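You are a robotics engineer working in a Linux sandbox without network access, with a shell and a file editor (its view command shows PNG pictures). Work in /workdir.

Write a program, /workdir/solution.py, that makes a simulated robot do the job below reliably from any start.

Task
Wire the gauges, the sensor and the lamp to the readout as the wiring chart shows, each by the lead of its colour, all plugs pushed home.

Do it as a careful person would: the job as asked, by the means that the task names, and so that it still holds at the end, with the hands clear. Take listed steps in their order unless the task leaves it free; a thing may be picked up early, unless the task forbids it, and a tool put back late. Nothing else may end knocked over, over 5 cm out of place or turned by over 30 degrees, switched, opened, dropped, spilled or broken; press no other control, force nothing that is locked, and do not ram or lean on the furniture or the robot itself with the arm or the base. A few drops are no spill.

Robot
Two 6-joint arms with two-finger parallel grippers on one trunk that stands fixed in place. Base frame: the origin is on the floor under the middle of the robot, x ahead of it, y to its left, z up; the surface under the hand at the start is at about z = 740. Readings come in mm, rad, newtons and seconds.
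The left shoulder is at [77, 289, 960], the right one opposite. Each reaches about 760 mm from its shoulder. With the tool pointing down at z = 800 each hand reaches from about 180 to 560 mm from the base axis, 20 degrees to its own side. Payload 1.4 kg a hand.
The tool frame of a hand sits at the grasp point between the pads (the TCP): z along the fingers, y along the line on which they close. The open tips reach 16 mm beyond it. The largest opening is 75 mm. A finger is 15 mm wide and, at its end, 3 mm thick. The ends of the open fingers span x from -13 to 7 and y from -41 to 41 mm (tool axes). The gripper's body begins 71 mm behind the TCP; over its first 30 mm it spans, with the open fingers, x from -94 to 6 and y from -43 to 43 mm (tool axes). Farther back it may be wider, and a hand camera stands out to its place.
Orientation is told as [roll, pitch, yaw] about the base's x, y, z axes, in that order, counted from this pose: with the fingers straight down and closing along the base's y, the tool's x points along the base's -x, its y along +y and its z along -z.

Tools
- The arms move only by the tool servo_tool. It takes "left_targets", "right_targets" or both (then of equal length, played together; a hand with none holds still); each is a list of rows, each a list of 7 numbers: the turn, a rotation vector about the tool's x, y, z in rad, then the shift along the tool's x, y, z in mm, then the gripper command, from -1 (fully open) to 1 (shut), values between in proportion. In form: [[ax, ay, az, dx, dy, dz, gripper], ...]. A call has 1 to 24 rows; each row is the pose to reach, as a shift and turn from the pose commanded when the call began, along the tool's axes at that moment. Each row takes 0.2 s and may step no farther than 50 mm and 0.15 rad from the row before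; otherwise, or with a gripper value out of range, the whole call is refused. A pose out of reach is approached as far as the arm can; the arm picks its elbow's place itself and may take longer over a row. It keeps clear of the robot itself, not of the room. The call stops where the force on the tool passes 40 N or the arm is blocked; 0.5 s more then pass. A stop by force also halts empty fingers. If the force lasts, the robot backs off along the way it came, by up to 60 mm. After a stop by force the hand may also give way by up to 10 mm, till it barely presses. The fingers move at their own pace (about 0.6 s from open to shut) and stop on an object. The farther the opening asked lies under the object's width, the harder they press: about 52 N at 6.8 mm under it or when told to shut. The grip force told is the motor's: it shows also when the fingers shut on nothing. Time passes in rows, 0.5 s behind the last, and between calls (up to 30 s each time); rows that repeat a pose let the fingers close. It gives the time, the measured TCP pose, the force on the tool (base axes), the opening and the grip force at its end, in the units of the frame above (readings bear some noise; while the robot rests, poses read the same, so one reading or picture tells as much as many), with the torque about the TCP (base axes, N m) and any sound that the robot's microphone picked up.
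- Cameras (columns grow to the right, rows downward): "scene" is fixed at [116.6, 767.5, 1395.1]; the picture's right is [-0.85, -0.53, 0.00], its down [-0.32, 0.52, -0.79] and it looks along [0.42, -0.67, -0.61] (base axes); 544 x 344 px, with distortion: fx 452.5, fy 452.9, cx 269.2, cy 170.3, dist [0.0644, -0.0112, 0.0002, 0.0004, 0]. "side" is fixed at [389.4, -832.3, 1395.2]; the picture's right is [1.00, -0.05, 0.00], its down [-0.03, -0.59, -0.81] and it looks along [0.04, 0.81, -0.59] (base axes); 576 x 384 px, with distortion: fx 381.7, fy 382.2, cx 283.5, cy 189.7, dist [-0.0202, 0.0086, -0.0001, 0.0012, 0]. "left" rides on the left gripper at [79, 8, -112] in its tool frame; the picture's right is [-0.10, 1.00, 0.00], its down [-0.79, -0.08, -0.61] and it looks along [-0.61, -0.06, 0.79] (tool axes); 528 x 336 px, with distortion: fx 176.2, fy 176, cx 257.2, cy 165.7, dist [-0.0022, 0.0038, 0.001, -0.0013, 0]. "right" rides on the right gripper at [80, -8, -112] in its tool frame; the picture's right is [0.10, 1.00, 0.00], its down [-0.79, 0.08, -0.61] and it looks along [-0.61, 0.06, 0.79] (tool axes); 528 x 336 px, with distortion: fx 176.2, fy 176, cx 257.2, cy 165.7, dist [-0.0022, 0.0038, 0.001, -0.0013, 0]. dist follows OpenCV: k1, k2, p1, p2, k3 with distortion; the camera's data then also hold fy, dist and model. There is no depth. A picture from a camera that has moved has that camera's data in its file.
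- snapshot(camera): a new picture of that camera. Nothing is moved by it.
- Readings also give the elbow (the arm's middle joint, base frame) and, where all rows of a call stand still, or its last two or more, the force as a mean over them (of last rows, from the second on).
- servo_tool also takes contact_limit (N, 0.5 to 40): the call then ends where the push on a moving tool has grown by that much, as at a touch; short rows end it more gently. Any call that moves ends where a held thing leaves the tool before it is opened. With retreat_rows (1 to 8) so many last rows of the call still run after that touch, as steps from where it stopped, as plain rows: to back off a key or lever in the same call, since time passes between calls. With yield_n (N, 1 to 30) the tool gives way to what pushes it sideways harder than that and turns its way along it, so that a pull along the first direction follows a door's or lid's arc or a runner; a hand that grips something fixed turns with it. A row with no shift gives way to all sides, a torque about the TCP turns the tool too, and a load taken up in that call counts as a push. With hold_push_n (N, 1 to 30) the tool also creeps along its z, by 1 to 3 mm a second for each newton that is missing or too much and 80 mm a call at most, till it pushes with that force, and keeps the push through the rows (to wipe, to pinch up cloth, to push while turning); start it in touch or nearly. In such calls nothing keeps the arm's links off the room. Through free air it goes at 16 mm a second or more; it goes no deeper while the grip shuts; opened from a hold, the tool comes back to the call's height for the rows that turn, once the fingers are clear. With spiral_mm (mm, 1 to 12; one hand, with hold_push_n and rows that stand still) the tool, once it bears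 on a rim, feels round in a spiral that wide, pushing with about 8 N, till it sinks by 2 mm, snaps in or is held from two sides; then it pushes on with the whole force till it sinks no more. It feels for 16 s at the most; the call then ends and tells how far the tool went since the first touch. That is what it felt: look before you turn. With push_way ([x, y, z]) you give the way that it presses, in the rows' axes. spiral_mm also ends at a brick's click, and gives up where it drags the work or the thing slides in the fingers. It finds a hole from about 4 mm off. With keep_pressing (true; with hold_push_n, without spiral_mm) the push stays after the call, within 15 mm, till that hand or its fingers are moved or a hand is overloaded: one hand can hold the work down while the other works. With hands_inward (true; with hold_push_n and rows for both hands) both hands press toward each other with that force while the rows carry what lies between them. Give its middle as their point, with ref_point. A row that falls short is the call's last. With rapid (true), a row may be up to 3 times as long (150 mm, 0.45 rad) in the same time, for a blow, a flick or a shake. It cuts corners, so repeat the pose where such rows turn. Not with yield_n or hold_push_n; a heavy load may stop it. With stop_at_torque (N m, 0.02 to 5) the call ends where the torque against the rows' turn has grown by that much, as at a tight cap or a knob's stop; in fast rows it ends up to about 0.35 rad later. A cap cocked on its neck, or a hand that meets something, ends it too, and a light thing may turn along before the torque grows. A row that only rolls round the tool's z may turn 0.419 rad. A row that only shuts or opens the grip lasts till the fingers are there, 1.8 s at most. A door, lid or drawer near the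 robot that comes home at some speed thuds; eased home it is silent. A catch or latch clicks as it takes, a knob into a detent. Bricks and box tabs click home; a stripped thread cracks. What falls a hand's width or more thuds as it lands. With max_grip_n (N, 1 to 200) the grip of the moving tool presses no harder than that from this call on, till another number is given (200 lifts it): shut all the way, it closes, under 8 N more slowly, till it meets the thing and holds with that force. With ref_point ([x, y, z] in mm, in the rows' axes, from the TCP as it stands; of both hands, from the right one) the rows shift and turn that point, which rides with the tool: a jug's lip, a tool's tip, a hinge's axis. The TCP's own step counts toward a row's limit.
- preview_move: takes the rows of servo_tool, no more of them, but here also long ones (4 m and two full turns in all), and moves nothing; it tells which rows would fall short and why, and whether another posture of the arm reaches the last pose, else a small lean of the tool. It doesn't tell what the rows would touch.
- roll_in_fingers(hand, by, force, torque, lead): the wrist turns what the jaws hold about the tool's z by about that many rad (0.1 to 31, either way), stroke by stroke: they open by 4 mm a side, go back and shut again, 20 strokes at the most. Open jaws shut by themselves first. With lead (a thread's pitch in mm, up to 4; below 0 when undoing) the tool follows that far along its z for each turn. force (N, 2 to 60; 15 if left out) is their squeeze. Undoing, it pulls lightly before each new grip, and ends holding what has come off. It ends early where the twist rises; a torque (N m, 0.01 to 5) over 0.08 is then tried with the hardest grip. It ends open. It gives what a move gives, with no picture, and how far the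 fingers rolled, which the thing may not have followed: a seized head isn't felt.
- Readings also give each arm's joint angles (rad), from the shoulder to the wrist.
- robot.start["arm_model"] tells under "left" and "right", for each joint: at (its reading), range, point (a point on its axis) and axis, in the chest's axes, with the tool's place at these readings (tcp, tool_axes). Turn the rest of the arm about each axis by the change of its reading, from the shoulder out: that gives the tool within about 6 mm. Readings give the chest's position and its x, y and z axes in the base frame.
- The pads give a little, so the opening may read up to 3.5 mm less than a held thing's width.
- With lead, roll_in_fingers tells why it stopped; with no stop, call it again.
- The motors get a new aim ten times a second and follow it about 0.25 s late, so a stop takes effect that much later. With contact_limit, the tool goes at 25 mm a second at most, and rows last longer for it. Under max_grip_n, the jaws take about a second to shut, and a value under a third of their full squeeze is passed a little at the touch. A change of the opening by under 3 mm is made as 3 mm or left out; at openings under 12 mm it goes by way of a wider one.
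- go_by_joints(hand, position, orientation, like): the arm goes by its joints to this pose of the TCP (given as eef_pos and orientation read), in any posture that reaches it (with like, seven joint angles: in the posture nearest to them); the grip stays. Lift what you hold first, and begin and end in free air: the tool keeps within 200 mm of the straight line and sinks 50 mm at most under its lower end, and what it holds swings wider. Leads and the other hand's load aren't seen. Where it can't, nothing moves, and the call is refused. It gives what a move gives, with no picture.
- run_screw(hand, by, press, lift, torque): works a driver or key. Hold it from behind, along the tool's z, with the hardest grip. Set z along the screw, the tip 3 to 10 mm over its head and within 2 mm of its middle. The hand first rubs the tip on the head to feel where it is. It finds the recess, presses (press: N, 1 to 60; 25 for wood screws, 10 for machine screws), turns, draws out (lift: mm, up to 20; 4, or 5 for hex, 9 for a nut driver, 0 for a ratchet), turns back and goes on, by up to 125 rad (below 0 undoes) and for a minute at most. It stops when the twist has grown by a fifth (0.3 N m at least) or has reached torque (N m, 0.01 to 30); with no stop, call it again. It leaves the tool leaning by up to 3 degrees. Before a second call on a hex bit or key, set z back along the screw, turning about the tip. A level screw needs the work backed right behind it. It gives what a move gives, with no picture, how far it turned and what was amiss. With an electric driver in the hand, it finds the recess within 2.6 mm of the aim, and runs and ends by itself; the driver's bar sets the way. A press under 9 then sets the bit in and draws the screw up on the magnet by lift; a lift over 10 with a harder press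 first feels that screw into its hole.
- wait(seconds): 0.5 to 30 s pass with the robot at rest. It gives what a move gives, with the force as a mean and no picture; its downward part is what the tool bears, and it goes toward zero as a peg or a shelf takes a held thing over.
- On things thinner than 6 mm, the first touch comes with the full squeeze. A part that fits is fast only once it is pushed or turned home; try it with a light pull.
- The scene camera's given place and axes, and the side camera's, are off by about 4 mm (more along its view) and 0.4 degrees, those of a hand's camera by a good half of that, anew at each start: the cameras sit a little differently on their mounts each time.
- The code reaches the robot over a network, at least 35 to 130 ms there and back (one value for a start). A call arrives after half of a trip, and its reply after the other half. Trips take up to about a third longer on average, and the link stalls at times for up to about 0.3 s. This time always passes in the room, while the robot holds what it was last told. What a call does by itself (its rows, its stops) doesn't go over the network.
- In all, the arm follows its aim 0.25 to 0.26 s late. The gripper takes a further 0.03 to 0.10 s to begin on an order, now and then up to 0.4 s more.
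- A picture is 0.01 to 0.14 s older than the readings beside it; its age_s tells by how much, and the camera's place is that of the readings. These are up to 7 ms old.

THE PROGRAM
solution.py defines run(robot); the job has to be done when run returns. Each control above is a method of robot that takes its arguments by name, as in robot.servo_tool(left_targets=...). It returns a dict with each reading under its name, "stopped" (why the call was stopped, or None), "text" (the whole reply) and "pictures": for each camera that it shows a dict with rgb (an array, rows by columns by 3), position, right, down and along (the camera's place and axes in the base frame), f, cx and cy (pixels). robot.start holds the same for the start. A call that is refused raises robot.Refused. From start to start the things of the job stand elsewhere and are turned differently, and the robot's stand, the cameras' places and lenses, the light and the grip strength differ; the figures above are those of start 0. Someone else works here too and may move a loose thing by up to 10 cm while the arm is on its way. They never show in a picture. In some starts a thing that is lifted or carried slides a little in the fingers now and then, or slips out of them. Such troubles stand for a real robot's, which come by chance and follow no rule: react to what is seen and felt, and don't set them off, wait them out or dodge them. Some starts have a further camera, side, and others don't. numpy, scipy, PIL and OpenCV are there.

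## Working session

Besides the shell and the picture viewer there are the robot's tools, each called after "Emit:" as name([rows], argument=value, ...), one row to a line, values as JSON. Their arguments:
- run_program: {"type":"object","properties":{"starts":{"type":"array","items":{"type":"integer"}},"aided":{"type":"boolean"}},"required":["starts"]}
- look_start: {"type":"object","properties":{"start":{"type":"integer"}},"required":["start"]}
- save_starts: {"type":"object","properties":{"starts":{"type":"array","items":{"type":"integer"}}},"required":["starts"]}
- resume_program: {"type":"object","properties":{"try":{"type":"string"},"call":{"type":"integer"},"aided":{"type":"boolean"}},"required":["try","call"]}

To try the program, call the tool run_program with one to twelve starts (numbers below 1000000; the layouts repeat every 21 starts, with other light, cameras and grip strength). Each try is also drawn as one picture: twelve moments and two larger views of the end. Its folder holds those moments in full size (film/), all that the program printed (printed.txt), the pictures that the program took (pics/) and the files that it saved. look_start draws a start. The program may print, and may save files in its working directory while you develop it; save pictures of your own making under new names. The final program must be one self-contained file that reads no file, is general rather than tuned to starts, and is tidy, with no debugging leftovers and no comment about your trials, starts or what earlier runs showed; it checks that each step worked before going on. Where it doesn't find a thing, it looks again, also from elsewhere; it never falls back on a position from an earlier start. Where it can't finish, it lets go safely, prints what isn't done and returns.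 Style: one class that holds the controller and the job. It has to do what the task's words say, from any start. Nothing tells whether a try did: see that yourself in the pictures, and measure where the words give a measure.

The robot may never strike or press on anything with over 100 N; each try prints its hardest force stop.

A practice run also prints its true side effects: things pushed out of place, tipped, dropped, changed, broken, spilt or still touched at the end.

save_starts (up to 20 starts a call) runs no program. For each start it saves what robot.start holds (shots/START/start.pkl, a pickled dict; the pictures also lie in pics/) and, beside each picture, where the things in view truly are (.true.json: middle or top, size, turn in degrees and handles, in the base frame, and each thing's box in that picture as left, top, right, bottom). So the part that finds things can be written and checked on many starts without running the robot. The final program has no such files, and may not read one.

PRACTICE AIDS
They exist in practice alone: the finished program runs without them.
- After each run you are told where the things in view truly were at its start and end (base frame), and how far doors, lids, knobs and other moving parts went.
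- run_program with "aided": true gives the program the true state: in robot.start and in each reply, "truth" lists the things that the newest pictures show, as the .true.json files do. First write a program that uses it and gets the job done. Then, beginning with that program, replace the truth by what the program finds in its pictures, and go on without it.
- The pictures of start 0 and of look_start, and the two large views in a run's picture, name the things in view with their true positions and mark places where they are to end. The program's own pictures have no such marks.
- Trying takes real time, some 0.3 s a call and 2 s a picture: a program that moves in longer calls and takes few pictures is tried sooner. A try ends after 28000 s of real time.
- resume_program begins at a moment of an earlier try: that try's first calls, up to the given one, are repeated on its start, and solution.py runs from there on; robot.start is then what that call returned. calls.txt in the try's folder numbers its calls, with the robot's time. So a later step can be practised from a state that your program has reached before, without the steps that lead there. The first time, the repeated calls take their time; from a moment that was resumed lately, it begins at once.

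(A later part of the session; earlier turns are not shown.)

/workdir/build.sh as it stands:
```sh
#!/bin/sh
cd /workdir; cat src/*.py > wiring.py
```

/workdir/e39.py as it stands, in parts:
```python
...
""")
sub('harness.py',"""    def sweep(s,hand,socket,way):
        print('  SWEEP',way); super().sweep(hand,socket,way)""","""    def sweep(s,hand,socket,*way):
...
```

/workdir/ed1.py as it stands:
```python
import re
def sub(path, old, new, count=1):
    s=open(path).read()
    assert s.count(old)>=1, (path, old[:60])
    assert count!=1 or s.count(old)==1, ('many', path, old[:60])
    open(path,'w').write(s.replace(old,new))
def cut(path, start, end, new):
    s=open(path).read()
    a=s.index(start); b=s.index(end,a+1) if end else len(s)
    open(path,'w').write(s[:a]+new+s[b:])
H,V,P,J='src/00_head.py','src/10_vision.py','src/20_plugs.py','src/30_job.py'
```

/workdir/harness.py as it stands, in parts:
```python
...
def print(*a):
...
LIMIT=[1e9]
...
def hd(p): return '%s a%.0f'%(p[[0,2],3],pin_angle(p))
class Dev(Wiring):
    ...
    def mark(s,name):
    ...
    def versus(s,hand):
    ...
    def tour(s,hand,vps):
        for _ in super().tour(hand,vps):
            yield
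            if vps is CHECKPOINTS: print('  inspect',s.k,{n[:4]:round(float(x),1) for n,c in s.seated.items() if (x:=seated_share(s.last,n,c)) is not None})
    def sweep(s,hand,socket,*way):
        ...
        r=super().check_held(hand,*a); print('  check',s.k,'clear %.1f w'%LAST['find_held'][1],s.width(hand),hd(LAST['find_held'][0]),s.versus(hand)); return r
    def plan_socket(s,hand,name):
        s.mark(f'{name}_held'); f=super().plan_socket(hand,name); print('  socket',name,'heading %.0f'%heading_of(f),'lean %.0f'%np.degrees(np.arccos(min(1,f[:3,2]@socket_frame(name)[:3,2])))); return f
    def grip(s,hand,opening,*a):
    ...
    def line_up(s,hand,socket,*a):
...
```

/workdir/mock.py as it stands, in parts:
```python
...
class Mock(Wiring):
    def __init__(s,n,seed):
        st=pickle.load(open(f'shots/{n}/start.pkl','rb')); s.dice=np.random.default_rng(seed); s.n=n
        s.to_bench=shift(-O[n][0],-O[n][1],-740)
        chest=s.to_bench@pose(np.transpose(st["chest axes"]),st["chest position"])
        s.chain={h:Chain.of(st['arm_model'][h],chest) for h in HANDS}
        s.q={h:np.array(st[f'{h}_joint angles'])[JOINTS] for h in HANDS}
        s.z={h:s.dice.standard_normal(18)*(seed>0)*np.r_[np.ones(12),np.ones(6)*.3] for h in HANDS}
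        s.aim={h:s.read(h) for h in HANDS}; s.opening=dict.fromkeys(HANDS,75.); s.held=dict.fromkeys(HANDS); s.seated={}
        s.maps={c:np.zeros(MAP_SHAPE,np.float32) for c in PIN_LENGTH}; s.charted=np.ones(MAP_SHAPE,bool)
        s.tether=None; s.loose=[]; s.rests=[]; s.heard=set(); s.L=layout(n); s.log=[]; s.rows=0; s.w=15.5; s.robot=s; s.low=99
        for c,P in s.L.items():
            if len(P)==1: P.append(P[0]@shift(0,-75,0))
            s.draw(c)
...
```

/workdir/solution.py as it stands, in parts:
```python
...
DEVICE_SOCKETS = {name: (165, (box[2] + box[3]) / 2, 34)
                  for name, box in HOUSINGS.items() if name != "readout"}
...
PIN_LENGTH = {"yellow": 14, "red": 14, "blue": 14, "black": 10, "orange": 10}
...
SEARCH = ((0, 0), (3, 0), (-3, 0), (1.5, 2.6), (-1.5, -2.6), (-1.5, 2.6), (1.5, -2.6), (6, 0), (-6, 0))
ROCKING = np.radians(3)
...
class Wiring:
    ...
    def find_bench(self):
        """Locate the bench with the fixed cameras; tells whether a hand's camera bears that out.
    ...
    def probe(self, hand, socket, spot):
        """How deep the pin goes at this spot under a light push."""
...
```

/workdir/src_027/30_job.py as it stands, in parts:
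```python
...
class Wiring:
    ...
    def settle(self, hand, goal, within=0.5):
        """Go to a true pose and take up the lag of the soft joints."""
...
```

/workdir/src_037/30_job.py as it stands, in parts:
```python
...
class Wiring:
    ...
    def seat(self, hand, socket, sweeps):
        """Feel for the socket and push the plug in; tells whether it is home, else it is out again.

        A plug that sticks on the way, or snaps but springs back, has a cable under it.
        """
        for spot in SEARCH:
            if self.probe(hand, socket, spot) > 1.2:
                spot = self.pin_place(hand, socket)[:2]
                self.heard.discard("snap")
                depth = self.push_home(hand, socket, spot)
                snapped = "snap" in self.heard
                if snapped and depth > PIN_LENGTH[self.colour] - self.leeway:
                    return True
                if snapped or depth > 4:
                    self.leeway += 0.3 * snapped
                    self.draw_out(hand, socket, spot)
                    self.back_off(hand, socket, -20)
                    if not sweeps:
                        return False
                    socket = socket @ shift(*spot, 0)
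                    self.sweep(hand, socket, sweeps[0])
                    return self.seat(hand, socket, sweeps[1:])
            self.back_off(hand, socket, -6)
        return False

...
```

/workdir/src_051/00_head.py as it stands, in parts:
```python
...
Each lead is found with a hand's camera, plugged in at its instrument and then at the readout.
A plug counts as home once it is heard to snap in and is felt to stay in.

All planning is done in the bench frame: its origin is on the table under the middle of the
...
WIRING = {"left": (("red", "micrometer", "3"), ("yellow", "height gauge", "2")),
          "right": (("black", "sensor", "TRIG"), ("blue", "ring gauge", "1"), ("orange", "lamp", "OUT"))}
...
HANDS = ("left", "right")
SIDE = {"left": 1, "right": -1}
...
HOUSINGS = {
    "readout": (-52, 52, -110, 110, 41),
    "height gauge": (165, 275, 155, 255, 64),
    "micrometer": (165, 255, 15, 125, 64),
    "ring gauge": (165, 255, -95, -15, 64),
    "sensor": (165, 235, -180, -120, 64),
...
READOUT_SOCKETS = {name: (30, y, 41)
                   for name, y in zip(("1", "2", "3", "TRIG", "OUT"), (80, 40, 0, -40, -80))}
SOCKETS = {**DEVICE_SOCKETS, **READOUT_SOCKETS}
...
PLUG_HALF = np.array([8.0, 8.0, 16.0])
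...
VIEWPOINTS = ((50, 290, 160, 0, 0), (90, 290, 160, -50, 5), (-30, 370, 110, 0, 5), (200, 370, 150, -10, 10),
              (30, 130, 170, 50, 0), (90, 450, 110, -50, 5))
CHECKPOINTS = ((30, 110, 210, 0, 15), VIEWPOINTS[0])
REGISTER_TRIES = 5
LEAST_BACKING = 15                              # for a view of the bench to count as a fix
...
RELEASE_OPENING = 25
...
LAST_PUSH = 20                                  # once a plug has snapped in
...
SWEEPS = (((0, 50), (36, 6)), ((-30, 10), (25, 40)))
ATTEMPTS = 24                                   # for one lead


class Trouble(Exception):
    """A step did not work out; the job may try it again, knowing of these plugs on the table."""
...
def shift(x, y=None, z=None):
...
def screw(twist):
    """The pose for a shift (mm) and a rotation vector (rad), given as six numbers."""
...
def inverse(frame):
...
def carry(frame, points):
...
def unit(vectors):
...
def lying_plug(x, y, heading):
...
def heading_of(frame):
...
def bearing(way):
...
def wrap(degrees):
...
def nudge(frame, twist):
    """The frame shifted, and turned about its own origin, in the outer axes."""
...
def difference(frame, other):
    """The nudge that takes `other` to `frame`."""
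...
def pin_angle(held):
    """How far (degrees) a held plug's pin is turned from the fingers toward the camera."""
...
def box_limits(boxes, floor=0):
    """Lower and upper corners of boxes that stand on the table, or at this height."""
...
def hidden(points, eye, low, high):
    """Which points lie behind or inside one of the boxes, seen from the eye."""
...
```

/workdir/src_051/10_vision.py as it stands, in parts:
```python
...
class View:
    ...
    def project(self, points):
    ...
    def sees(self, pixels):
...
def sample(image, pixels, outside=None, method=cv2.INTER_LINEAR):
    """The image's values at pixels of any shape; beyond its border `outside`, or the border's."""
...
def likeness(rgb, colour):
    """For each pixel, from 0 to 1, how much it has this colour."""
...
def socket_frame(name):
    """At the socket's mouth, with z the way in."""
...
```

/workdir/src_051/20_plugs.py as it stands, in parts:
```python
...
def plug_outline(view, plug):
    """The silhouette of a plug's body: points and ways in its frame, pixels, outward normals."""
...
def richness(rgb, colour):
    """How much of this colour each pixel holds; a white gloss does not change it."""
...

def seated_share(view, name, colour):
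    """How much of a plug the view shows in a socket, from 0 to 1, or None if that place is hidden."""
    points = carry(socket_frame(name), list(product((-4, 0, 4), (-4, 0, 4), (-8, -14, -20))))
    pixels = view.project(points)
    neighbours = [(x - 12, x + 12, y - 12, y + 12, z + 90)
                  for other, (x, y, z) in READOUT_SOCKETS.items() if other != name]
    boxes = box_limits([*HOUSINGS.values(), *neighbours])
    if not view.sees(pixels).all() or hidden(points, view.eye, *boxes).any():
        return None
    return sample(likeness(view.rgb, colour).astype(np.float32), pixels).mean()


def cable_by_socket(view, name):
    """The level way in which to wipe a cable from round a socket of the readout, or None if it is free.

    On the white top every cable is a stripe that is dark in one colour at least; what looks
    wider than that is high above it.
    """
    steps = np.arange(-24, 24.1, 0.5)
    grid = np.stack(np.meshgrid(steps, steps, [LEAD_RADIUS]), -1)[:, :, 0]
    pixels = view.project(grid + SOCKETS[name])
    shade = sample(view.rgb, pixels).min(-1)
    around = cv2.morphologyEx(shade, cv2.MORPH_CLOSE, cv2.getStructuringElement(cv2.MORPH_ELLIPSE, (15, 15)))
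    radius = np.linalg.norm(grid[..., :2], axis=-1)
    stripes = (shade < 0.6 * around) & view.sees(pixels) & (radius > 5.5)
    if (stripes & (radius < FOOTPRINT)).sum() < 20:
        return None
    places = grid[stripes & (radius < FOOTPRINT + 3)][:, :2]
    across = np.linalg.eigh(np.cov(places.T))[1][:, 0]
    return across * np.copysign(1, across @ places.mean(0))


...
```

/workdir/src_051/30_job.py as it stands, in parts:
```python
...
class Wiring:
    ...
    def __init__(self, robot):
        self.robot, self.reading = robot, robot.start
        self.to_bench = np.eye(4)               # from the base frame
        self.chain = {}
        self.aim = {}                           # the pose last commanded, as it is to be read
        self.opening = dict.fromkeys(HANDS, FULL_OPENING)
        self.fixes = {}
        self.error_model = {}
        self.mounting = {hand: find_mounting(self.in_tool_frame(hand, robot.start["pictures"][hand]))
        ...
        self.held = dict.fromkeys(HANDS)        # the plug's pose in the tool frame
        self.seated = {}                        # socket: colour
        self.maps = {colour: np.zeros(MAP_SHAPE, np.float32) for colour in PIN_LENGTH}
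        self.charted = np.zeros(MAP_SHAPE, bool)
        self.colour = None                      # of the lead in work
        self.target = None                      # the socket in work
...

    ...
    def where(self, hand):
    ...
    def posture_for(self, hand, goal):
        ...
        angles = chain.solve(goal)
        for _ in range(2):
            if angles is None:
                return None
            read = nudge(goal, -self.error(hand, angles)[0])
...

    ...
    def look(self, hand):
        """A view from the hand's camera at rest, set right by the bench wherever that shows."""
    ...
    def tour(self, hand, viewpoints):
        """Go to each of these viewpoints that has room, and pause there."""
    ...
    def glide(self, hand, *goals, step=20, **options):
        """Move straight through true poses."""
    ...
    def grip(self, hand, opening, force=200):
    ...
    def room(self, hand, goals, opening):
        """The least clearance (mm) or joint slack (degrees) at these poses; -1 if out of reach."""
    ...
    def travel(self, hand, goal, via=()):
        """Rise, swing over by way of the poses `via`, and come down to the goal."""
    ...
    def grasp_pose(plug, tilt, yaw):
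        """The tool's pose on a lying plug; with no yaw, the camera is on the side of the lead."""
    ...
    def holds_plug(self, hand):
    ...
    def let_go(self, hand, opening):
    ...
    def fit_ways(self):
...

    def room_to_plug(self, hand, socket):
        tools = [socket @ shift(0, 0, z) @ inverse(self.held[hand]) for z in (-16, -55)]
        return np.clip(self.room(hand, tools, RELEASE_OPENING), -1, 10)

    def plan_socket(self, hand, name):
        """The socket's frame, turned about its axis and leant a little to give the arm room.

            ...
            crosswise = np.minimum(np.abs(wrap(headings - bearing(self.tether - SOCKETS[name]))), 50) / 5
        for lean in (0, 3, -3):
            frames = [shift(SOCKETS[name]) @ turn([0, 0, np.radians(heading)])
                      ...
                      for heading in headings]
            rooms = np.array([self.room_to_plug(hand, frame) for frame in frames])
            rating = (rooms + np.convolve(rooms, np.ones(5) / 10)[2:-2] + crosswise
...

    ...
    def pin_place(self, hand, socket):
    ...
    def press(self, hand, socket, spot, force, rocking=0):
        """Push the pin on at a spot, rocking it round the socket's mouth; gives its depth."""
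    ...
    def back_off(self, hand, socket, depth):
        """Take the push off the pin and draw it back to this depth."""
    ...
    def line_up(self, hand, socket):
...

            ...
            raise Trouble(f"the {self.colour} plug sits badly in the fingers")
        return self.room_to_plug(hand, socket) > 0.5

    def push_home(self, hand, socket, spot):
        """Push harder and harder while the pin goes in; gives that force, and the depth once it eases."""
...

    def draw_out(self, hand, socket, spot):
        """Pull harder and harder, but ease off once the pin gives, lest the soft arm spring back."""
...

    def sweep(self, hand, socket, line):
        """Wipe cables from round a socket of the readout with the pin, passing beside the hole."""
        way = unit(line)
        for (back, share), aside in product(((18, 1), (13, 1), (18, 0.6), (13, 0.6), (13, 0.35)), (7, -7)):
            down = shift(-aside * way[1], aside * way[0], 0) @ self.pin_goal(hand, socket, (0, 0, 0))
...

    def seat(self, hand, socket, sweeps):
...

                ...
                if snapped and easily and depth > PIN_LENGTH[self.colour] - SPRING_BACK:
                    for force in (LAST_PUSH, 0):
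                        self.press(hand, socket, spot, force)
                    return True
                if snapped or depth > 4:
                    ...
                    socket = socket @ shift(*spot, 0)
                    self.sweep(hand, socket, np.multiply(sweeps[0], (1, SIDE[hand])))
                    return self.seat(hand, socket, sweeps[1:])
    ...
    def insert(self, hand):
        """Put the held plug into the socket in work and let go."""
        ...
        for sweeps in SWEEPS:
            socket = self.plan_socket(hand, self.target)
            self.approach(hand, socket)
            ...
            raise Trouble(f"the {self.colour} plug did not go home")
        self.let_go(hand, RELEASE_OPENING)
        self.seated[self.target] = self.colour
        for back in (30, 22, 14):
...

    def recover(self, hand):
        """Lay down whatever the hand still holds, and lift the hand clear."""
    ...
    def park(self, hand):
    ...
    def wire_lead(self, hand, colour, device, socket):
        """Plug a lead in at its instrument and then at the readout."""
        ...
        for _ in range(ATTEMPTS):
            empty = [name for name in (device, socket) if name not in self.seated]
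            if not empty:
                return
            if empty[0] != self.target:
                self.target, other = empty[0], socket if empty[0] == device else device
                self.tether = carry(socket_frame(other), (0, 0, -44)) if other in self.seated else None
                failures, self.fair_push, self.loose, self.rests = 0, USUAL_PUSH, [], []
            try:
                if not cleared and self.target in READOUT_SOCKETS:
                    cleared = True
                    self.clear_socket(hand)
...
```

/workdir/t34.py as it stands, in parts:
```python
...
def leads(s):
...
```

```bash
cd /workdir; cat > e44.py <<'E'
from ed1 import *
sub(H,'''A plug counts as home once it is heard to snap in and is felt to stay in.
''','''A plug counts as home once it is heard to snap in, is felt to stay in and is seen to stand flush.
''')
sub(H,'''CHECKPOINTS = ((30, 110, 210, 0, 15), VIEWPOINTS[0])
''','''CHECKPOINTS = (VIEWPOINTS[0], (-40, 230, 130, 10, 30))
''')
sub(H,'''ATTEMPTS = 24                                   # for one lead
''','''GAPS = np.arange(-2, 7.1, 0.25)                 # that are tried between a plug and its socket's face
FLUSH, PROUD = 0.75, 2                          # the widest gap of a plug that is home, the least of one not
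MENDS = 3                                       # for one plug
ATTEMPTS = 24                                   # in one turn of a lead
TURNS = 14                                      # of all leads together
''')
cut(P,'def seated_share(','def cable_by_socket(','''def shows_socket(view, name, seated):
    """Whether nothing that is known hides the place of a socket's plug from the view."""
    points = carry(socket_frame(name), list(product((-4, 4), (-4, 4), (-3, -20))))
    neighbours = [(x - 12, x + 12, y - 12, y + 12, z + 90)
                  for other, (x, y, z) in READOUT_SOCKETS.items() if other != name and other in seated]
    return (view.sees(view.project(points)).all()
            and not hidden(points, view.eye, *box_limits([*HOUSINGS.values(), *neighbours])).any())


def seated_share(view, name, colour):
    """How much of a plug the view shows in a socket, from 0 to 1."""
    points = carry(socket_frame(name), list(product((-4, 0, 4), (-4, 0, 4), (-8, -14, -20))))
    return sample(likeness(view.rgb, colour).astype(np.float32), view.project(points)).mean()


def gap_scores(view, name, colour):
    """How well the front half of a plug in a socket fits the view, for each roll and each of the GAPS."""
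    socket, scores = socket_frame(name), []
    along = np.diff(view.project(carry(socket, [(0, 0, -3), (0, 0, -13)])), axis=0)[0] / 10
    aside = np.outer(np.linspace(-1, 1, 5), unit(along)[::-1] * (1, -1))
    moves = (GAPS[:, None, None] * along + aside)[:, :, None]
    for roll in np.radians(range(0, 90, 10)):
        points, ways, rim, normals = plug_outline(view, socket @ screw((0, 0, -PLUG_HALF[2], 0, 0, roll)))
        inside, outside = (sample(view.rgb, rim + k * normals + moves, method=cv2.INTER_CUBIC)
                           for k in (-0.8, 0.8))
        contrast = np.sqrt(np.maximum(richness(inside - outside, colour), 0))
        sides = np.abs(ways[:, 2]) > 0.5
        parts = [part & (points[:, 2] > -5) & view.sees(rim) for part in (sides, ~sides)]
        scores.append(sum(contrast @ part / max(part.sum(), 1) for part in parts).max(1))
    return np.linalg.norm(along) * np.array(scores)


def stands_proud(views, name, colour):
    """Whether these views show a gap between a plug and the face of its socket."""
    scores = sum(gap_scores(view, name, colour) for view in views).max(0)
    return scores[GAPS >= PROUD].max() > scores[GAPS <= FLUSH].max() + 0.3


''')
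sub(J,'''        self.seated = {}                        # socket: colour
''','''        self.seated = {}                        # socket: colour
        self.proud = set()                      # the sockets whose plugs are in, but not home
        self.mends = dict.fromkeys(SOCKETS, 0)
''')
sub(J,'''    def room_to_plug(self, hand, socket):
        tools = [socket @ shift(0, 0, z) @ inverse(self.held[hand]) for z in (-16, -55)]
''','''    def room_to_plug(self, hand, socket, held):
        tools = [socket @ shift(0, 0, z) @ inverse(held) for z in (-16, -55)]
''')
cut(J,'    def plan_socket(self','        for lean in (0, 3, -3)','''    def plan_socket(self, hand, held):
        """The frame of the socket in work, turned about its axis and leant a little to give the arm room.

        At the readout the slack hangs in the hand's heading, so that should not point at its other end.
        """
        name, headings, crosswise = self.target, np.zeros(1), 0
        if name in READOUT_SOCKETS:
            headings = SIDE[hand] * np.arange(-195, 111, 5)
            crosswise = np.minimum(np.abs(wrap(headings - bearing(self.tether - SOCKETS[name]))), 50) / 5
''')
sub(J,'self.room_to_plug(hand, frame) for','self.room_to_plug(hand, frame, held) for')
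sub(J,'return self.room_to_plug(hand, socket) > 0.5','return self.room_to_plug(hand, socket, self.held[hand]) > 0.5')
sub(J,'socket = self.plan_socket(hand, self.target)','socket = self.plan_socket(hand, self.held[hand])')
cut(J,'''        self.let_go(hand, RELEASE_OPENING)
        self.seated[self.target] = self.colour''','    def recover(self','''        self.leave(hand)

    def way_out(self, hand, tool):
        """The poses by which the open hand leaves a plug that is in."""
        for back in (30, 22, 14):
            away = [shift(0, 0, height) @ tool @ shift(0, 0, -back) for height in (15, 60)]
            if self.room(hand, away, RELEASE_OPENING) > 1:
                break
        return away

    def leave(self, hand):
        self.let_go(hand, RELEASE_OPENING)
        self.seated[self.target] = self.colour
        self.glide(hand, *self.way_out(hand, self.where(hand)))

    # ------------------------------------------------------------ mending a plug that stands proud

    def plan_hold(self, hand):
        """How to hold the plug in the socket in work: its pose in the fingers, and the socket's frame."""
        plug = lying_plug(0, 0, 0)
        for tilt in (self.fit_ways()[0][0], 30, 20, 10):
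            held = inverse(self.grasp_pose(plug, tilt, 0)) @ plug
            with suppress(Trouble):
                return held, self.plan_socket(hand, held)
        raise Trouble(f"there is no room round the plug at {self.target}")

    def take_hold(self, hand):
        """Grip the plug in the socket in work; gives the socket's frame and the pin's spot in it."""
        held, socket = self.plan_hold(hand)
        tool = socket @ shift(0, 0, -PLUG_HALF[2] - PROUD) @ inverse(held)
        near, far = self.way_out(hand, tool)
        self.opening[hand] = RELEASE_OPENING
        self.travel(hand, far)
        for goal in (near, nudge(tool, difference(near, tool) / 2), tool):
            self.look(hand)
            self.glide(hand, goal, step=8)
        self.glide(hand, tool)
        self.grip(hand, 0)
        if not self.holds_plug(hand):
            raise Trouble(f"the fingers missed the plug at {self.target}")
        self.held[hand] = held
        return socket, self.pin_place(hand, socket)[:2]

    def mend(self, hand):
        """Push the plug in the socket in work home.

        One at the readout that does not stay there stands on a cable, and is put in anew.
        """
        self.proud.remove(self.target)
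        self.mends[self.target] += 1
        anew = self.target in READOUT_SOCKETS and self.mends[self.target] > 1
        del self.seated[self.target]
        try:
            socket, spot = self.take_hold(hand)
            self.heard.discard("snap")
            if anew:
                self.draw_out(hand, socket, spot)
                self.back_off(hand, socket, -20)
            else:
                self.push_home(hand, socket, spot)
                self.settle(hand, socket, spot)
        except Trouble:
            self.leave(hand)
            raise
        if anew:
            self.sweep(hand, socket @ shift(*spot, 0), SWEEPS[0][0])
            self.insert(hand)
        else:
            self.leave(hand)

    # ------------------------------------------------------------ the job

    def inspect(self):
        """Look at the plugs that were put in: strike off those that are gone, and note those not home."""
        views = []
        for hand in HANDS:
            self.park(hand)
        for hand in HANDS:
            with suppress(Trouble):
                for _ in self.tour(hand, CHECKPOINTS):
                    views.append(self.look(hand))
            self.park(hand)
        self.proud = set()
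        for name, colour in list(self.seated.items()):
            clear = [view for view in views if shows_socket(view, name, self.seated)]
            sharp = [view for view in clear if view.backing > 2 * LEAST_BACKING]
            if np.mean([0.4, *(seated_share(view, name, colour) for view in clear)]) < 0.3:
                print(f"The {self.seated.pop(name)} plug has come out at {name}.")
            elif sharp and stands_proud(sharp, name, colour):
                print(f"The {colour} plug at {name} is not home.")
                self.proud.add(name)
        self.heard.clear()

    def to_do(self, sockets):
        """Those of these sockets that are empty, or whose plug is to be mended."""
        return [name for name in sockets
                if name not in self.seated or name in self.proud and self.mends[name] < MENDS]

''')
sub(J,'''                    for force in (LAST_PUSH, 0):
                        self.press(hand, socket, spot, force)
                    return True''','''                    self.settle(hand, socket, spot)
                    return True''')
sub(J,'''    def draw_out(self''','''    def settle(self, hand, socket, spot):
        """Give the plug a last straight push, and ease off."""
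        for force in (LAST_PUSH, 0):
            self.press(hand, socket, spot, force)

    def draw_out(self''')
sub(J,'''        way = unit(line)
        for (back, share), aside''','''        line = np.multiply(line, (1, SIDE[hand]))
        way = unit(line)
        for (back, share), aside''')
sub(J,'self.sweep(hand, socket, np.multiply(sweeps[0], (1, SIDE[hand])))','self.sweep(hand, socket, sweeps[0])')
sub(J,'''            empty = [name for name in (device, socket) if name not in self.seated]
            if not empty:
                return
            if empty[0] != self.target:
                self.target, other = empty[0], socket if empty[0] == device else device
''','''            ends = self.to_do((device, socket))
            if not ends:
                return
            if ends[0] != self.target:
                self.target, other = ends[0], socket if ends[0] == device else device
''')
sub(J,'''                if not cleared and self.target in READOUT_SOCKETS:
''','''                if self.target in self.proud:
                    self.mend(hand)
                    continue
                if not cleared and self.target in READOUT_SOCKETS:
''')
cut(J,'''        for _ in range(2):
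            for hand in HANDS:
                for lead in WIRING[hand]:''',None,'''        leads = [(hand, *lead) for hand in HANDS for lead in WIRING[hand]]
        for _ in range(TURNS):
            lead = next((lead for lead in leads if self.to_do(lead[2:])), None)
            if lead is None:
                break
            self.wire_lead(*lead)
            if self.to_do(lead[2:]):
                leads.remove(lead)
                leads.append(lead)
            self.inspect()
        left = [name for name in SOCKETS if name not in self.seated or name in self.proud]
        print(f"Not done: no plug is home at {', '.join(left)}." if left else "All plugs are home.")
''')
E
python3 e44.py; sh build.sh; tail -50 src/30_job.py; cat src/40_run.py
```

```text
                self.glide(hand, shift(0, 0, 30) @ self.where(hand))

    def wire_lead(self, hand, colour, device, socket):
        """Plug a lead in at its instrument and then at the readout."""
        self.colour, self.target, cleared = colour, None, False
        for _ in range(ATTEMPTS):
            ends = self.to_do((device, socket))
            if not ends:
                return
            if ends[0] != self.target:
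                self.target, other = ends[0], socket if ends[0] == device else device
                self.tether = carry(socket_frame(other), (0, 0, -44)) if other in self.seated else None
                failures, self.fair_push, self.loose, self.rests = 0, USUAL_PUSH, [], []
            try:
                if self.target in self.proud:
                    self.mend(hand)
                    continue
                if not cleared and self.target in READOUT_SOCKETS:
                    cleared = True
                    self.clear_socket(hand)
                if self.fetch(hand, failures):
                    cleared = False
                    self.insert(hand)
                failures = 0
            except Trouble as trouble:
                print(f"Trying again: {trouble}.")
                failures = 0 if self.held[hand] is not None else failures + 1
                self.loose = trouble.plugs
                self.recover(hand)
            if "pop" in self.heard:
                self.inspect()

    def wire(self):
        if not self.find_bench():
            print("Not done: the readout and the instruments were not found.")
            return
        for hand in HANDS:
            self.park(hand)
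        leads = [(hand, *lead) for hand in HANDS for lead in WIRING[hand]]
        for _ in range(TURNS):
            lead = next((lead for lead in leads if self.to_do(lead[2:])), None)
            if lead is None:
                break
            self.wire_lead(*lead)
            if self.to_do(lead[2:]):
                leads.remove(lead)
                leads.append(lead)
            self.inspect()
        left = [name for name in SOCKETS if name not in self.seated or name in self.proud]
        print(f"Not done: no plug is home at {', '.join(left)}." if left else "All plugs are home.")


def run(robot):
    Wiring(robot).wire()
```

```bash
cd /workdir; cat > e45.py <<'E'
from ed1 import *
sub(J,'''                self.proud.add(name)
''','''                self.proud.add(name)
            else:
                self.mends[name] = 0
''')
sub(J,'''        self.mends = dict.fromkeys(SOCKETS, 0)
''','''        self.mends = dict.fromkeys(SOCKETS, 0)  # since the plug was last seen to be home
''')
sub('harness.py','''    def plan_socket(s,hand,name):
        s.mark(f'{name}_held'); f=super().plan_socket(hand,name);''','''    def mend(s,hand):
        s.mark(f'mend{s.robot.n}'); print('MEND',s.target,s.mends[s.target]); super().mend(hand); print('MENDED',s.target,'t',s.reading['t'])
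    def take_hold(s,hand):
        r=super().take_hold(hand); print('  hold',s.k,hd(s.held[hand]),'spot',r[1],s.versus(hand)); return r
    def inspect(s):
        s.mark(f'inspect{s.robot.n}'); k=s.k; super().inspect(); print('INSPECTED',k+1,s.k,'proud',s.proud,'true',{n:int(round(p[2])) for n,p in s.__dict__.get('watched',{}).items() if p[2]<-1.5})
    def plan_socket(s,hand,held):
        name=s.target
        if s.held[hand] is not None: s.mark(f'{name}_held')
        f=super().plan_socket(hand,held);''')
sub('harness.py','''            if vps is CHECKPOINTS: print('  inspect',s.k,{n[:4]:round(float(x),1) for n,c in s.seated.items() if (x:=seated_share(s.last,n,c)) is not None})''',
'''            pass''')
sub('harness.py','''for _ in super().tour(hand,vps):''','''for _ in super().tour(hand,vps):''')
sub('mock.py',"s.seated={}\n","s.seated={}; s.proud=set(); s.mends=dict.fromkeys(SOCKETS,0)\n")
E
python3 e45.py; sh build.sh; cat > t97.py <<'E'
import sys; sys.argv=sys.argv[:1]
from mock import *
from builtins import print
from multiprocessing import Pool
def one(n):
    m=Mock(n,0); out=[]
    m.seated={x:c for h in HANDS for c,*names in WIRING[h] for x in names}
    for h in HANDS: m.park(h)
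    m.log=[]; m.inspect(); out.append(' '.join(m.log))
    for hand in HANDS:
        for c,dev,sock in WIRING[hand]:
            for a,b in ((dev,sock),(sock,dev)):
                m.colour=c; m.target=a; m.tether=carry(socket_frame(b),(0,0,-44)); m.log=[]; del m.seated[a]; m.w=15.5
                try:
                    s,sp=m.take_hold(hand); r='%d/%d'%(pin_angle(m.held[hand])+90.5,heading_of(s))
                except Trouble as e: r='T:'+str(e)[:20]
                m.leave(hand); m.park(hand)
                out.append(a[:3]+':'+r+('!'+min(m.log,key=len) if m.log else ''))
    return n,out
with Pool(2) as p:
    for r in p.map(one,(0,1,3,4,6,7,9,11,12,19)): print(r[0],*r[1])
E
time python3 t97.py
```

```text
multiprocessing.pool.RemoteTraceback: 
"""
Traceback (most recent call last):
  File "/workdir/t97.py", line 17, in one
    m.leave(hand); m.park(hand)
    ~~~~~~~^^^^^^
  File "/workdir/wiring.py", line 1901, in leave
    self.glide(hand, *self.way_out(hand, self.where(hand)))
    ~~~~~~~~~~^^^^^^^^^^^^^^^^^^^^^^^^^^^^^^^^^^^^^^^^^^^^^
  File "/workdir/wiring.py", line 1224, in glide
    poses += between(poses[-1], self.reach(hand, goal)[0], step, 0.1)
                                ~~~~~~~~~~^^^^^^^^^^^^
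  File "/workdir/wiring.py", line 1142, in reach
    raise Trouble(f"the {hand} hand cannot reach its goal")
wiring.Trouble: the right hand cannot reach its goal
"""

The above exception was the direct cause of the following exception:

Traceback (most recent call last):
  File "/workdir/t97.py", line 21, in <module>
    for r in p.map(one,(0,1,3,4,6,7,9,11,12,19)): print(r[0],*r[1])
             ~~~~~^^^^^^^^^^^^^^^^^^^^^^^^^^^^^^
wiring.Trouble: the right hand cannot reach its goal

real	0m35.789s
user	1m2.981s
sys	0m0.203s
```

```bash
cd /workdir; sed -i 's/^                m.leave(hand); m.park(hand)/                try: m.leave(hand)\n                except Trouble: r+="L"\n                m.park(hand)/' t97.py; time python3 t97.py
```

```text
0 check2 check2 mic:40/0 3:47/-165 hei:40/0 2:47/-165 sen:40/0 TRI:47/165 rin:40/0 1:47/165 lam:40/0 OUT:47/-80
1 check2 check2 mic:40/0 3:47/-170 hei:40/0 2:47/-170 sen:40/0 TRI:T:there is no room rouL rin:40/0 1:47/150 lam:40/0 OUT:47/-100
3 check2 check2 mic:40/0 3:47/-165 hei:40/0 2:47/-165 sen:40/0 TRI:T:there is no room rouL rin:40/0 1:47/150 lam:40/0 OUT:47/-100
4 check2 check2 mic:40/0 3:47/-170 hei:40/0 2:47/-170 sen:40/0 TRI:47/160 rin:40/0 1:47/155 lam:40/0 OUT:47/-100
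6 check2 check2 mic:40/0 3:47/-165 hei:40/0 2:47/-160 sen:40/0 TRI:47/160 rin:40/0 1:47/155 lam:40/0 OUT:47/-90
7 check2 check2 mic:40/0 3:47/-170 hei:40/0 2:47/-165 sen:40/0 TRI:47/165 rin:40/0 1:47/155 lam:40/0 OUT:47/-90
9 check2 check2 mic:40/0 3:47/-165 hei:40/0 2:47/-165 sen:40/0 TRI:47/165 rin:40/0 1:47/155 lam:40/0 OUT:47/-80
11 check2 check2 mic:40/0 3:47/-165 hei:40/0 2:47/-165 sen:40/0 TRI:47/165 rin:40/0 1:47/150 lam:40/0 OUT:47/-90
12 check2 check2 mic:40/0 3:47/-165 hei:40/0 2:47/-160 sen:40/0 TRI:47/170 rin:40/0 1:47/170 lam:40/0 OUT:47/-80
19 check2 check2 mic:40/0 3:47/-165 hei:40/0 2:47/-165 sen:40/0 TRI:47/160 rin:40/0 1:47/140 lam:40/0 OUT:47/-100
real	0m43.752s
user	1m15.945s
sys	0m0.199s
```

```bash
cd /workdir; cat > e46.py <<'E'
from ed1 import *
sub(J,'''        for tilt in (self.fit_ways()[0][0], 30, 20, 10):
''','''        for tilt in (40, 30, 20) if self.target in DEVICE_SOCKETS else (47, 57, 67):
''')
E
python3 e46.py; sh build.sh; sed -i 's/(0,1,3,4,6,7,9,11,12,19)/(1,3)/' t97.py; python3 t97.py
cat > stub_stage.py <<'E'
import sys; sys.path.insert(0,'/workdir')
from harness import *
N=int(os.getcwd().split('start')[-1].split('_')[0]) if 'start' in os.getcwd() else 0
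wiring.CHECKPOINTS=((50,290,160,0,0),(-40,230,130,10,30),(-10,230,175,10,30))
class Staged(Dev):
    staged=(); defer=False
    def seat(s,hand,socket,sweeps):
        if s.target not in s.staged: return super().seat(hand,socket,sweeps)
        if not s.line_up(hand,socket): return False
        for spot in SEARCH:
            if s.probe(hand,socket,spot)>1.2:
                spot=s.pin_place(hand,socket)[:2]
                for force in (8,10,12):
                    d=s.press(hand,socket,spot,force,ROCKING)
                    if d>PIN_LENGTH[s.colour]-5.5: break
                if d>3:
                    s.press(hand,socket,spot,0); s.staged=[n for n in s.staged if n!=s.target]; print('STAGED',s.target); return True
            s.back_off(hand,socket,-6)
        return False
    def to_do(s,sockets):
        if s.defer and len(s.seated)<10: return [n for n in sockets if n not in s.seated]
        s.defer=False
        return super().to_do(sockets)
def run(robot):
    LIMIT[0]=700
    hand=HANDS[N%2]; lead=WIRING[hand][0]
    with suppress(Enough):
        j=Staged(robot); j.staged=[lead[2]]
        j.find_bench()
        for h in HANDS: j.park(h)
        j.wire_lead(hand,*lead); j.inspect()
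        j.proud.add(lead[1]); j.wire_lead(hand,*lead); j.inspect()
        j.proud.add(lead[2]); j.mends[lead[2]]=1; j.wire_lead(hand,*lead); j.inspect()
E
cp stub_stage.py solution.py
```

```text
1 check2 check2 mic:40/0 3:47/-170 hei:40/0 2:47/-170 sen:40/0 TRI:T:the right hand findsL rin:40/0 1:47/150 lam:40/0 OUT:47/-100
3 check2 check2 mic:40/0 3:47/-165 hei:40/0 2:47/-165 sen:40/0 TRI:57/155 rin:40/0 1:47/150 lam:40/0 OUT:47/-100
```

Emit:
run_program(starts=[180,181,182,183], aided=true)

```text
start 180: the program ran to its end; ended at 529 s after 334 calls; force stops 0; side effects: none; picture: runs/052_start180/film.png
truly, at the start (base frame, mm): yellow lead middle [451.0, 397.0, 743.0]; yellow plug middle [434.0, 284.0, 748.0], turned 57.0 degrees; yellow plug middle [364.0, 323.0, 748.0], turned 75.0 degrees; red lead middle [580.0, 548.0, 743.0]; red plug middle [550.0, 438.0, 748.0], turned 50.0 degrees; red plug middle [485.0, 485.0, 748.0], turned 69.0 degrees; blue lead middle [463.0, -386.0, 743.0]; blue plug middle [501.0, -279.0, 748.0], turned 99.0 degrees; blue plug middle [421.0, -281.0, 748.0], turned 96.0 degrees; black lead middle [632.0, -384.0, 743.0]; black plug middle [641.0, -273.0, 748.0], turned 105.0 degrees; black plug middle [564.0, -296.0, 748.0], turned 99.0 degrees; orange lead middle [413.0, -259.0, 743.0]; orange plug middle [463.0, -160.0, 748.0], turned 87.0 degrees; orange plug middle [384.0, -152.0, 748.0], turned 87.0 degrees
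truly, at the end (base frame, mm): yellow lead middle [458.0, 394.0, 744.0]; yellow plug middle [420.0, 300.0, 748.0], turned 47.0 degrees; yellow plug middle [363.0, 324.0, 748.0], turned 38.0 degrees; red lead middle [426.0, 63.0, 796.0]; red plug middle [382.0, 80.0, 795.0], turned 85.0 degrees; red plug middle [502.0, 150.0, 774.0], turned -89.0 degrees; blue lead middle [463.0, -386.0, 743.0]; blue plug middle [501.0, -279.0, 748.0], turned 99.0 degrees; blue plug middle [421.0, -281.0, 748.0], turned 96.0 degrees; black lead middle [632.0, -384.0, 743.0]; black plug middle [641.0, -273.0, 748.0], turned 105.0 degrees; black plug middle [564.0, -296.0, 748.0], turned 99.0 degrees; orange lead middle [413.0, -259.0, 743.0]; orange plug middle [463.0, -160.0, 748.0], turned 87.0 degrees; orange plug middle [384.0, -152.0, 748.0], turned 87.0 degrees

start 181: the program ran to its end; ended at 401 s after 262 calls; force stops 0; side effects: none; picture: runs/052_start181/film.png
truly, at the start (base frame, mm): yellow lead middle [393.0, 276.0, 744.0]; yellow plug middle [429.0, 165.0, 748.0], turned 86.0 degrees; yellow plug middle [350.0, 176.0, 748.0], turned 115.0 degrees; red lead middle [467.0, 376.0, 743.0]; red plug middle [528.0, 280.0, 748.0], turned 91.0 degrees; red plug middle [450.0, 264.0, 748.0], turned 119.0 degrees; blue lead middle [454.0, -475.0, 743.0]; blue plug middle [482.0, -365.0, 748.0], turned 104.0 degrees; blue plug middle [402.0, -374.0, 748.0], turned 102.0 degrees; black lead middle [550.0, -526.0, 743.0]; black plug middle [609.0, -432.0, 748.0], turned 77.0 degrees; black plug middle [531.0, -417.0, 748.0], turned 71.0 degrees; orange lead middle [469.0, -332.0, 743.0]; orange plug middle [470.0, -221.0, 748.0], turned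 113.0 degrees; orange plug middle [395.0, -249.0, 748.0], turned 113.0 degrees
truly, at the end (base frame, mm): yellow lead middle [393.0, 276.0, 744.0]; yellow plug middle [429.0, 165.0, 748.0], turned 86.0 degrees; yellow plug middle [350.0, 176.0, 748.0], turned 115.0 degrees; red lead middle [467.0, 376.0, 743.0]; red plug middle [528.0, 280.0, 748.0], turned 91.0 degrees; red plug middle [450.0, 264.0, 748.0], turned 119.0 degrees; blue lead middle [450.0, -475.0, 743.0]; blue plug middle [481.0, -365.0, 748.0], turned 97.0 degrees; blue plug middle [398.0, -375.0, 748.0], turned 50.0 degrees; black lead middle [432.0, -144.0, 797.0]; black plug middle [432.0, -110.0, 797.0], turned 91.0 degrees; black plug middle [550.0, -220.0, 774.0], turned -104.0 degrees; orange lead middle [465.0, -333.0, 743.0]; orange plug middle [470.0, -221.0, 748.0], turned 77.0 degrees; orange plug middle [387.0, -251.0, 748.0], turned 115.0 degrees

start 182: the program ran to its end; ended at 539 s after 359 calls; force stops 0; side effects: none; picture: runs/052_start182/film.png
truly, at the start (base frame, mm): yellow lead middle [386.0, 413.0, 743.0]; yellow plug middle [429.0, 308.0, 748.0], turned 88.0 degrees; yellow plug middle [349.0, 306.0, 748.0], turned 106.0 degrees; red lead middle [580.0, 487.0, 743.0]; red plug middle [605.0, 376.0, 748.0], turned 78.0 degrees; red plug middle [526.0, 387.0, 748.0], turned 97.0 degrees; blue lead middle [395.0, -366.0, 745.0]; blue plug middle [427.0, -256.0, 749.0], turned -86.0 degrees; blue plug middle [347.0, -264.0, 748.0], turned -82.0 degrees; black lead middle [517.0, -420.0, 743.0]; black plug middle [559.0, -312.0, 748.0], turned 79.0 degrees; black plug middle [481.0, -321.0, 748.0], turned 46.0 degrees; orange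 lead middle [411.0, -282.0, 743.0]; orange plug middle [479.0, -195.0, 748.0], turned 68.0 degrees; orange plug middle [403.0, -171.0, 748.0], turned 46.0 degrees
truly, at the end (base frame, mm): yellow lead middle [390.0, 412.0, 743.0]; yellow plug middle [426.0, 306.0, 748.0], turned 119.0 degrees; yellow plug middle [349.0, 306.0, 748.0], turned 76.0 degrees; red lead middle [369.0, 52.0, 802.0]; red plug middle [382.0, 30.0, 795.0], turned 60.0 degrees; red plug middle [502.0, 100.0, 774.0], turned -85.0 degrees; blue lead middle [395.0, -366.0, 745.0]; blue plug middle [427.0, -256.0, 749.0], turned -86.0 degrees; blue plug middle [347.0, -264.0, 748.0], turned -82.0 degrees; black lead middle [517.0, -420.0, 743.0]; black plug middle [559.0, -312.0, 748.0], turned 79.0 degrees; black plug middle [481.0, -321.0, 748.0], turned 46.0 degrees; orange lead middle [411.0, -282.0, 743.0]; orange plug middle [479.0, -195.0, 748.0], turned 68.0 degrees; orange plug middle [403.0, -171.0, 748.0], turned 46.0 degrees

start 183: the program ran to its end; ended at 537 s after 363 calls; force stops 0; side effects: none; picture: runs/052_start183/film.png
truly, at the start (base frame, mm): yellow lead middle [349.0, 294.0, 743.0]; yellow plug middle [417.0, 203.0, 748.0], turned 103.0 degrees; yellow plug middle [341.0, 180.0, 748.0], turned 121.0 degrees; red lead middle [645.0, 389.0, 743.0]; red plug middle [682.0, 281.0, 748.0], turned 84.0 degrees; red plug middle [602.0, 283.0, 748.0], turned 104.0 degrees; blue lead middle [535.0, -486.0, 743.0]; blue plug middle [552.0, -374.0, 748.0], turned 110.0 degrees; blue plug middle [473.0, -391.0, 748.0], turned 107.0 degrees; black lead middle [738.0, -408.0, 743.0]; black plug middle [724.0, -297.0, 748.0], turned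 117.0 degrees; black plug middle [653.0, -336.0, 748.0], turned 111.0 degrees; orange lead middle [344.0, -309.0, 743.0]; orange plug middle [427.0, -234.0, 748.0], turned 65.0 degrees; orange plug middle [355.0, -198.0, 748.0], turned 65.0 degrees
truly, at the end (base frame, mm): yellow lead middle [349.0, 294.0, 743.0]; yellow plug middle [417.0, 203.0, 748.0], turned 103.0 degrees; yellow plug middle [341.0, 180.0, 748.0], turned 121.0 degrees; red lead middle [645.0, 389.0, 743.0]; red plug middle [682.0, 281.0, 748.0], turned 84.0 degrees; red plug middle [602.0, 283.0, 748.0], turned 104.0 degrees; blue lead middle [535.0, -486.0, 743.0]; blue plug middle [552.0, -374.0, 748.0], turned -21.0 degrees; blue plug middle [473.0, -391.0, 748.0], turned 108.0 degrees; black lead middle [441.0, -82.0, 794.0]; black plug middle [431.0, -61.0, 798.0], turned 96.0 degrees; black plug middle [550.0, -170.0, 774.0], turned 94.0 degrees; orange lead middle [340.0, -307.0, 743.0]; orange plug middle [420.0, -231.0, 748.0], turned 72.0 degrees; orange plug middle [355.0, -198.0, 748.0], turned 36.0 degrees
```

```bash
cd /workdir; for s in 180 181 182 183; do echo == $s; grep -E "STAGED|INSPECTED|MEND|WATCH|SOUND|Trying|hold |not home|come out|STOP|SWEEP|DONE" runs/052_start$s/log.txt | cut -c1-150; done
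```

```text
== 180
   SOUND 78 heard: snap
  WATCH 82 micrometer [-1.  0.  0.] 89 ['insert', 'wire_lead']
DONE micrometer t 128.9
Trying again: the red plug sits badly in the fingers.
STAGED 3
  WATCH 176 3 [-0.  0. -4.] 1 ['insert', 'wire_lead']
DONE 3 t 262.4
The red plug at 3 is not home.
INSPECTED 35 40 proud {'3'} true {'3': -4}
MEND micrometer 0
  hold 43 [-4.5 16.6] a-50 spot [ 0.2 -0.4] T-e [-0.4  0.4  1.4] tilt 90/90
   STOP 217 stopped in row 5 (left hand): the arm was blocked; the commanded pose is now the measured one
MENDED micrometer t 342.9
MEND 3 0
  hold 46 [-3.4 16.8] a-43 spot [ 0.2 -0.1] T-e [-0.2  0.9 -2.6] tilt 1/0
   SOUND 237 heard: snap
  WATCH 241 3 [-0.  0.  1.] 0 ['mend', 'wire_lead']
MENDED 3 t 378.3
INSPECTED 47 52 proud set() true {}
MEND 3 1
  hold 55 [-3.4 16.8] a-43 spot [ 0.2 -0.2] T-e [-0.2  0.2  2.6] tilt 1/0
   SOUND 280 heard: pop
  SWEEP ((0, 50),)
   SOUND 307 heard: snap
DONE 3 t 490.6
MENDED 3 t 490.6
INSPECTED 59 64 proud set() true {}
== 181
   SOUND 52 heard: snap
  WATCH 56 sensor [-1.  0.  0.] 88 ['insert', 'wire_lead']
DONE sensor t 84.5
STAGED TRIG
  WATCH 104 TRIG [-0.  0. -4.] 1 ['insert', 'wire_lead']
DONE TRIG t 144.2
The black plug at TRIG is not home.
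INSPECTED 20 25 proud {'TRIG'} true {'TRIG': -4}
MEND sensor 0
  hold 28 [-4.5 16.6] a-50 spot [ 0.7 -0.1] T-e [-0.8 -0.   0.8] tilt 90/90
   STOP 145 stopped in row 3 (right hand): the arm was blocked; the commanded pose is now the measured one
MENDED sensor t 219.0
MEND TRIG 0
  hold 31 [-3.4 16.8] a-43 spot [0.1 0.6] T-e [-0.  -1.6 -2.2] tilt 1/0
   SOUND 165 heard: snap
  WATCH 169 TRIG [-0.  0.  1.] 1 ['mend', 'wire_lead']
MENDED TRIG t 254.0
INSPECTED 32 37 proud set() true {}
MEND TRIG 1
  hold 40 [-3.4 16.8] a-43 spot [-0.1  1.3] T-e [ 0.1 -1.2  2.4] tilt 1/0
   SOUND 208 heard: pop
  SWEEP ((0, 50),)
   SOUND 235 heard: snap
DONE TRIG t 363.2
MENDED TRIG t 363.2
INSPECTED 44 49 proud set() true {}
== 182
   SOUND 52 heard: snap
  WATCH 56 micrometer [0. 0. 0.] 89 ['insert', 'wire_lead']
DONE micrometer t 86.5
Trying again: the red plug did not go home.
STAGED 3
  WATCH 168 3 [-0.  0. -4.] 1 ['insert', 'wire_lead']
DONE 3 t 231.2
The red plug at 3 is not home.
INSPECTED 33 38 proud {'3'} true {'3': -4}
MEND micrometer 0
  hold 41 [-4.5 16.6] a-50 spot [ 0.2 -1.1] T-e [-0.2  1.   0.7] tilt 90/90
   STOP 209 stopped in row 5 (left hand): the arm was blocked; the commanded pose is now the measured one
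MENDED micrometer t 309.8
MEND 3 0
  hold 44 [-3.4 16.8] a-43 spot [0.9 0. ] T-e [-0.8  0.1 -3.3] tilt 1/0
   SOUND 229 heard: snap
  WATCH 233 3 [-0.  0.  1.] 0 ['mend', 'wire_lead']
MENDED 3 t 345.3
INSPECTED 45 50 proud set() true {}
MEND 3 1
  hold 53 [-3.4 16.8] a-43 spot [ 0.  -0.4] T-e [-0.   0.3  2.2] tilt 0/0
   SOUND 272 heard: pop
  SWEEP ((0, 50),)
  SWEEP ((0, 50),)
   SOUND 332 heard: snap
DONE 3 t 501.3
MENDED 3 t 501.3
INSPECTED 59 64 proud set() true {}
== 183
   SOUND 75 heard: snap
  WATCH 79 sensor [0. 0. 0.] 91 ['insert', 'wire_lead']
DONE sensor t 118.2
STAGED TRIG
  WATCH 127 TRIG [-0.  0. -4.] 1 ['insert', 'wire_lead']
DONE TRIG t 180.4
The black plug at TRIG is not home.
INSPECTED 24 29 proud {'TRIG'} true {'TRIG': -4}
MEND sensor 0
  hold 32 [-4.5 16.6] a-50 spot [0.1 0. ] T-e [-0.  -0.   0.9] tilt 90/90
   STOP 168 stopped in row 3 (right hand): the arm was blocked; the commanded pose is now the measured one
MENDED sensor t 256.6
MEND TRIG 0
  hold 35 [-3.4 16.8] a-43 spot [0.7 0.1] T-e [-1.7 -0.1 -3.6] tilt 3/0
   SOUND 189 heard: snap
  WATCH 193 TRIG [-0. -1.  0.] 3 ['mend', 'wire_lead']
MENDED TRIG t 294.4
INSPECTED 36 41 proud set() true {}
MEND TRIG 1
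  hold 44 [-3.4 16.8] a-43 spot [-0.1  0.1] T-e [-1.  -0.2  2.3] tilt 3/0
   SOUND 232 heard: pop
  SWEEP ((0, 50),)
  SWEEP ((0, 50),)
   SOUND 308 heard: snap
   SOUND 312 heard: pop
  SWEEP ((36, 6),)
   SOUND 336 heard: snap
DONE TRIG t 499.1
MENDED TRIG t 499.1
INSPECTED 52 57 proud set() true {}
```

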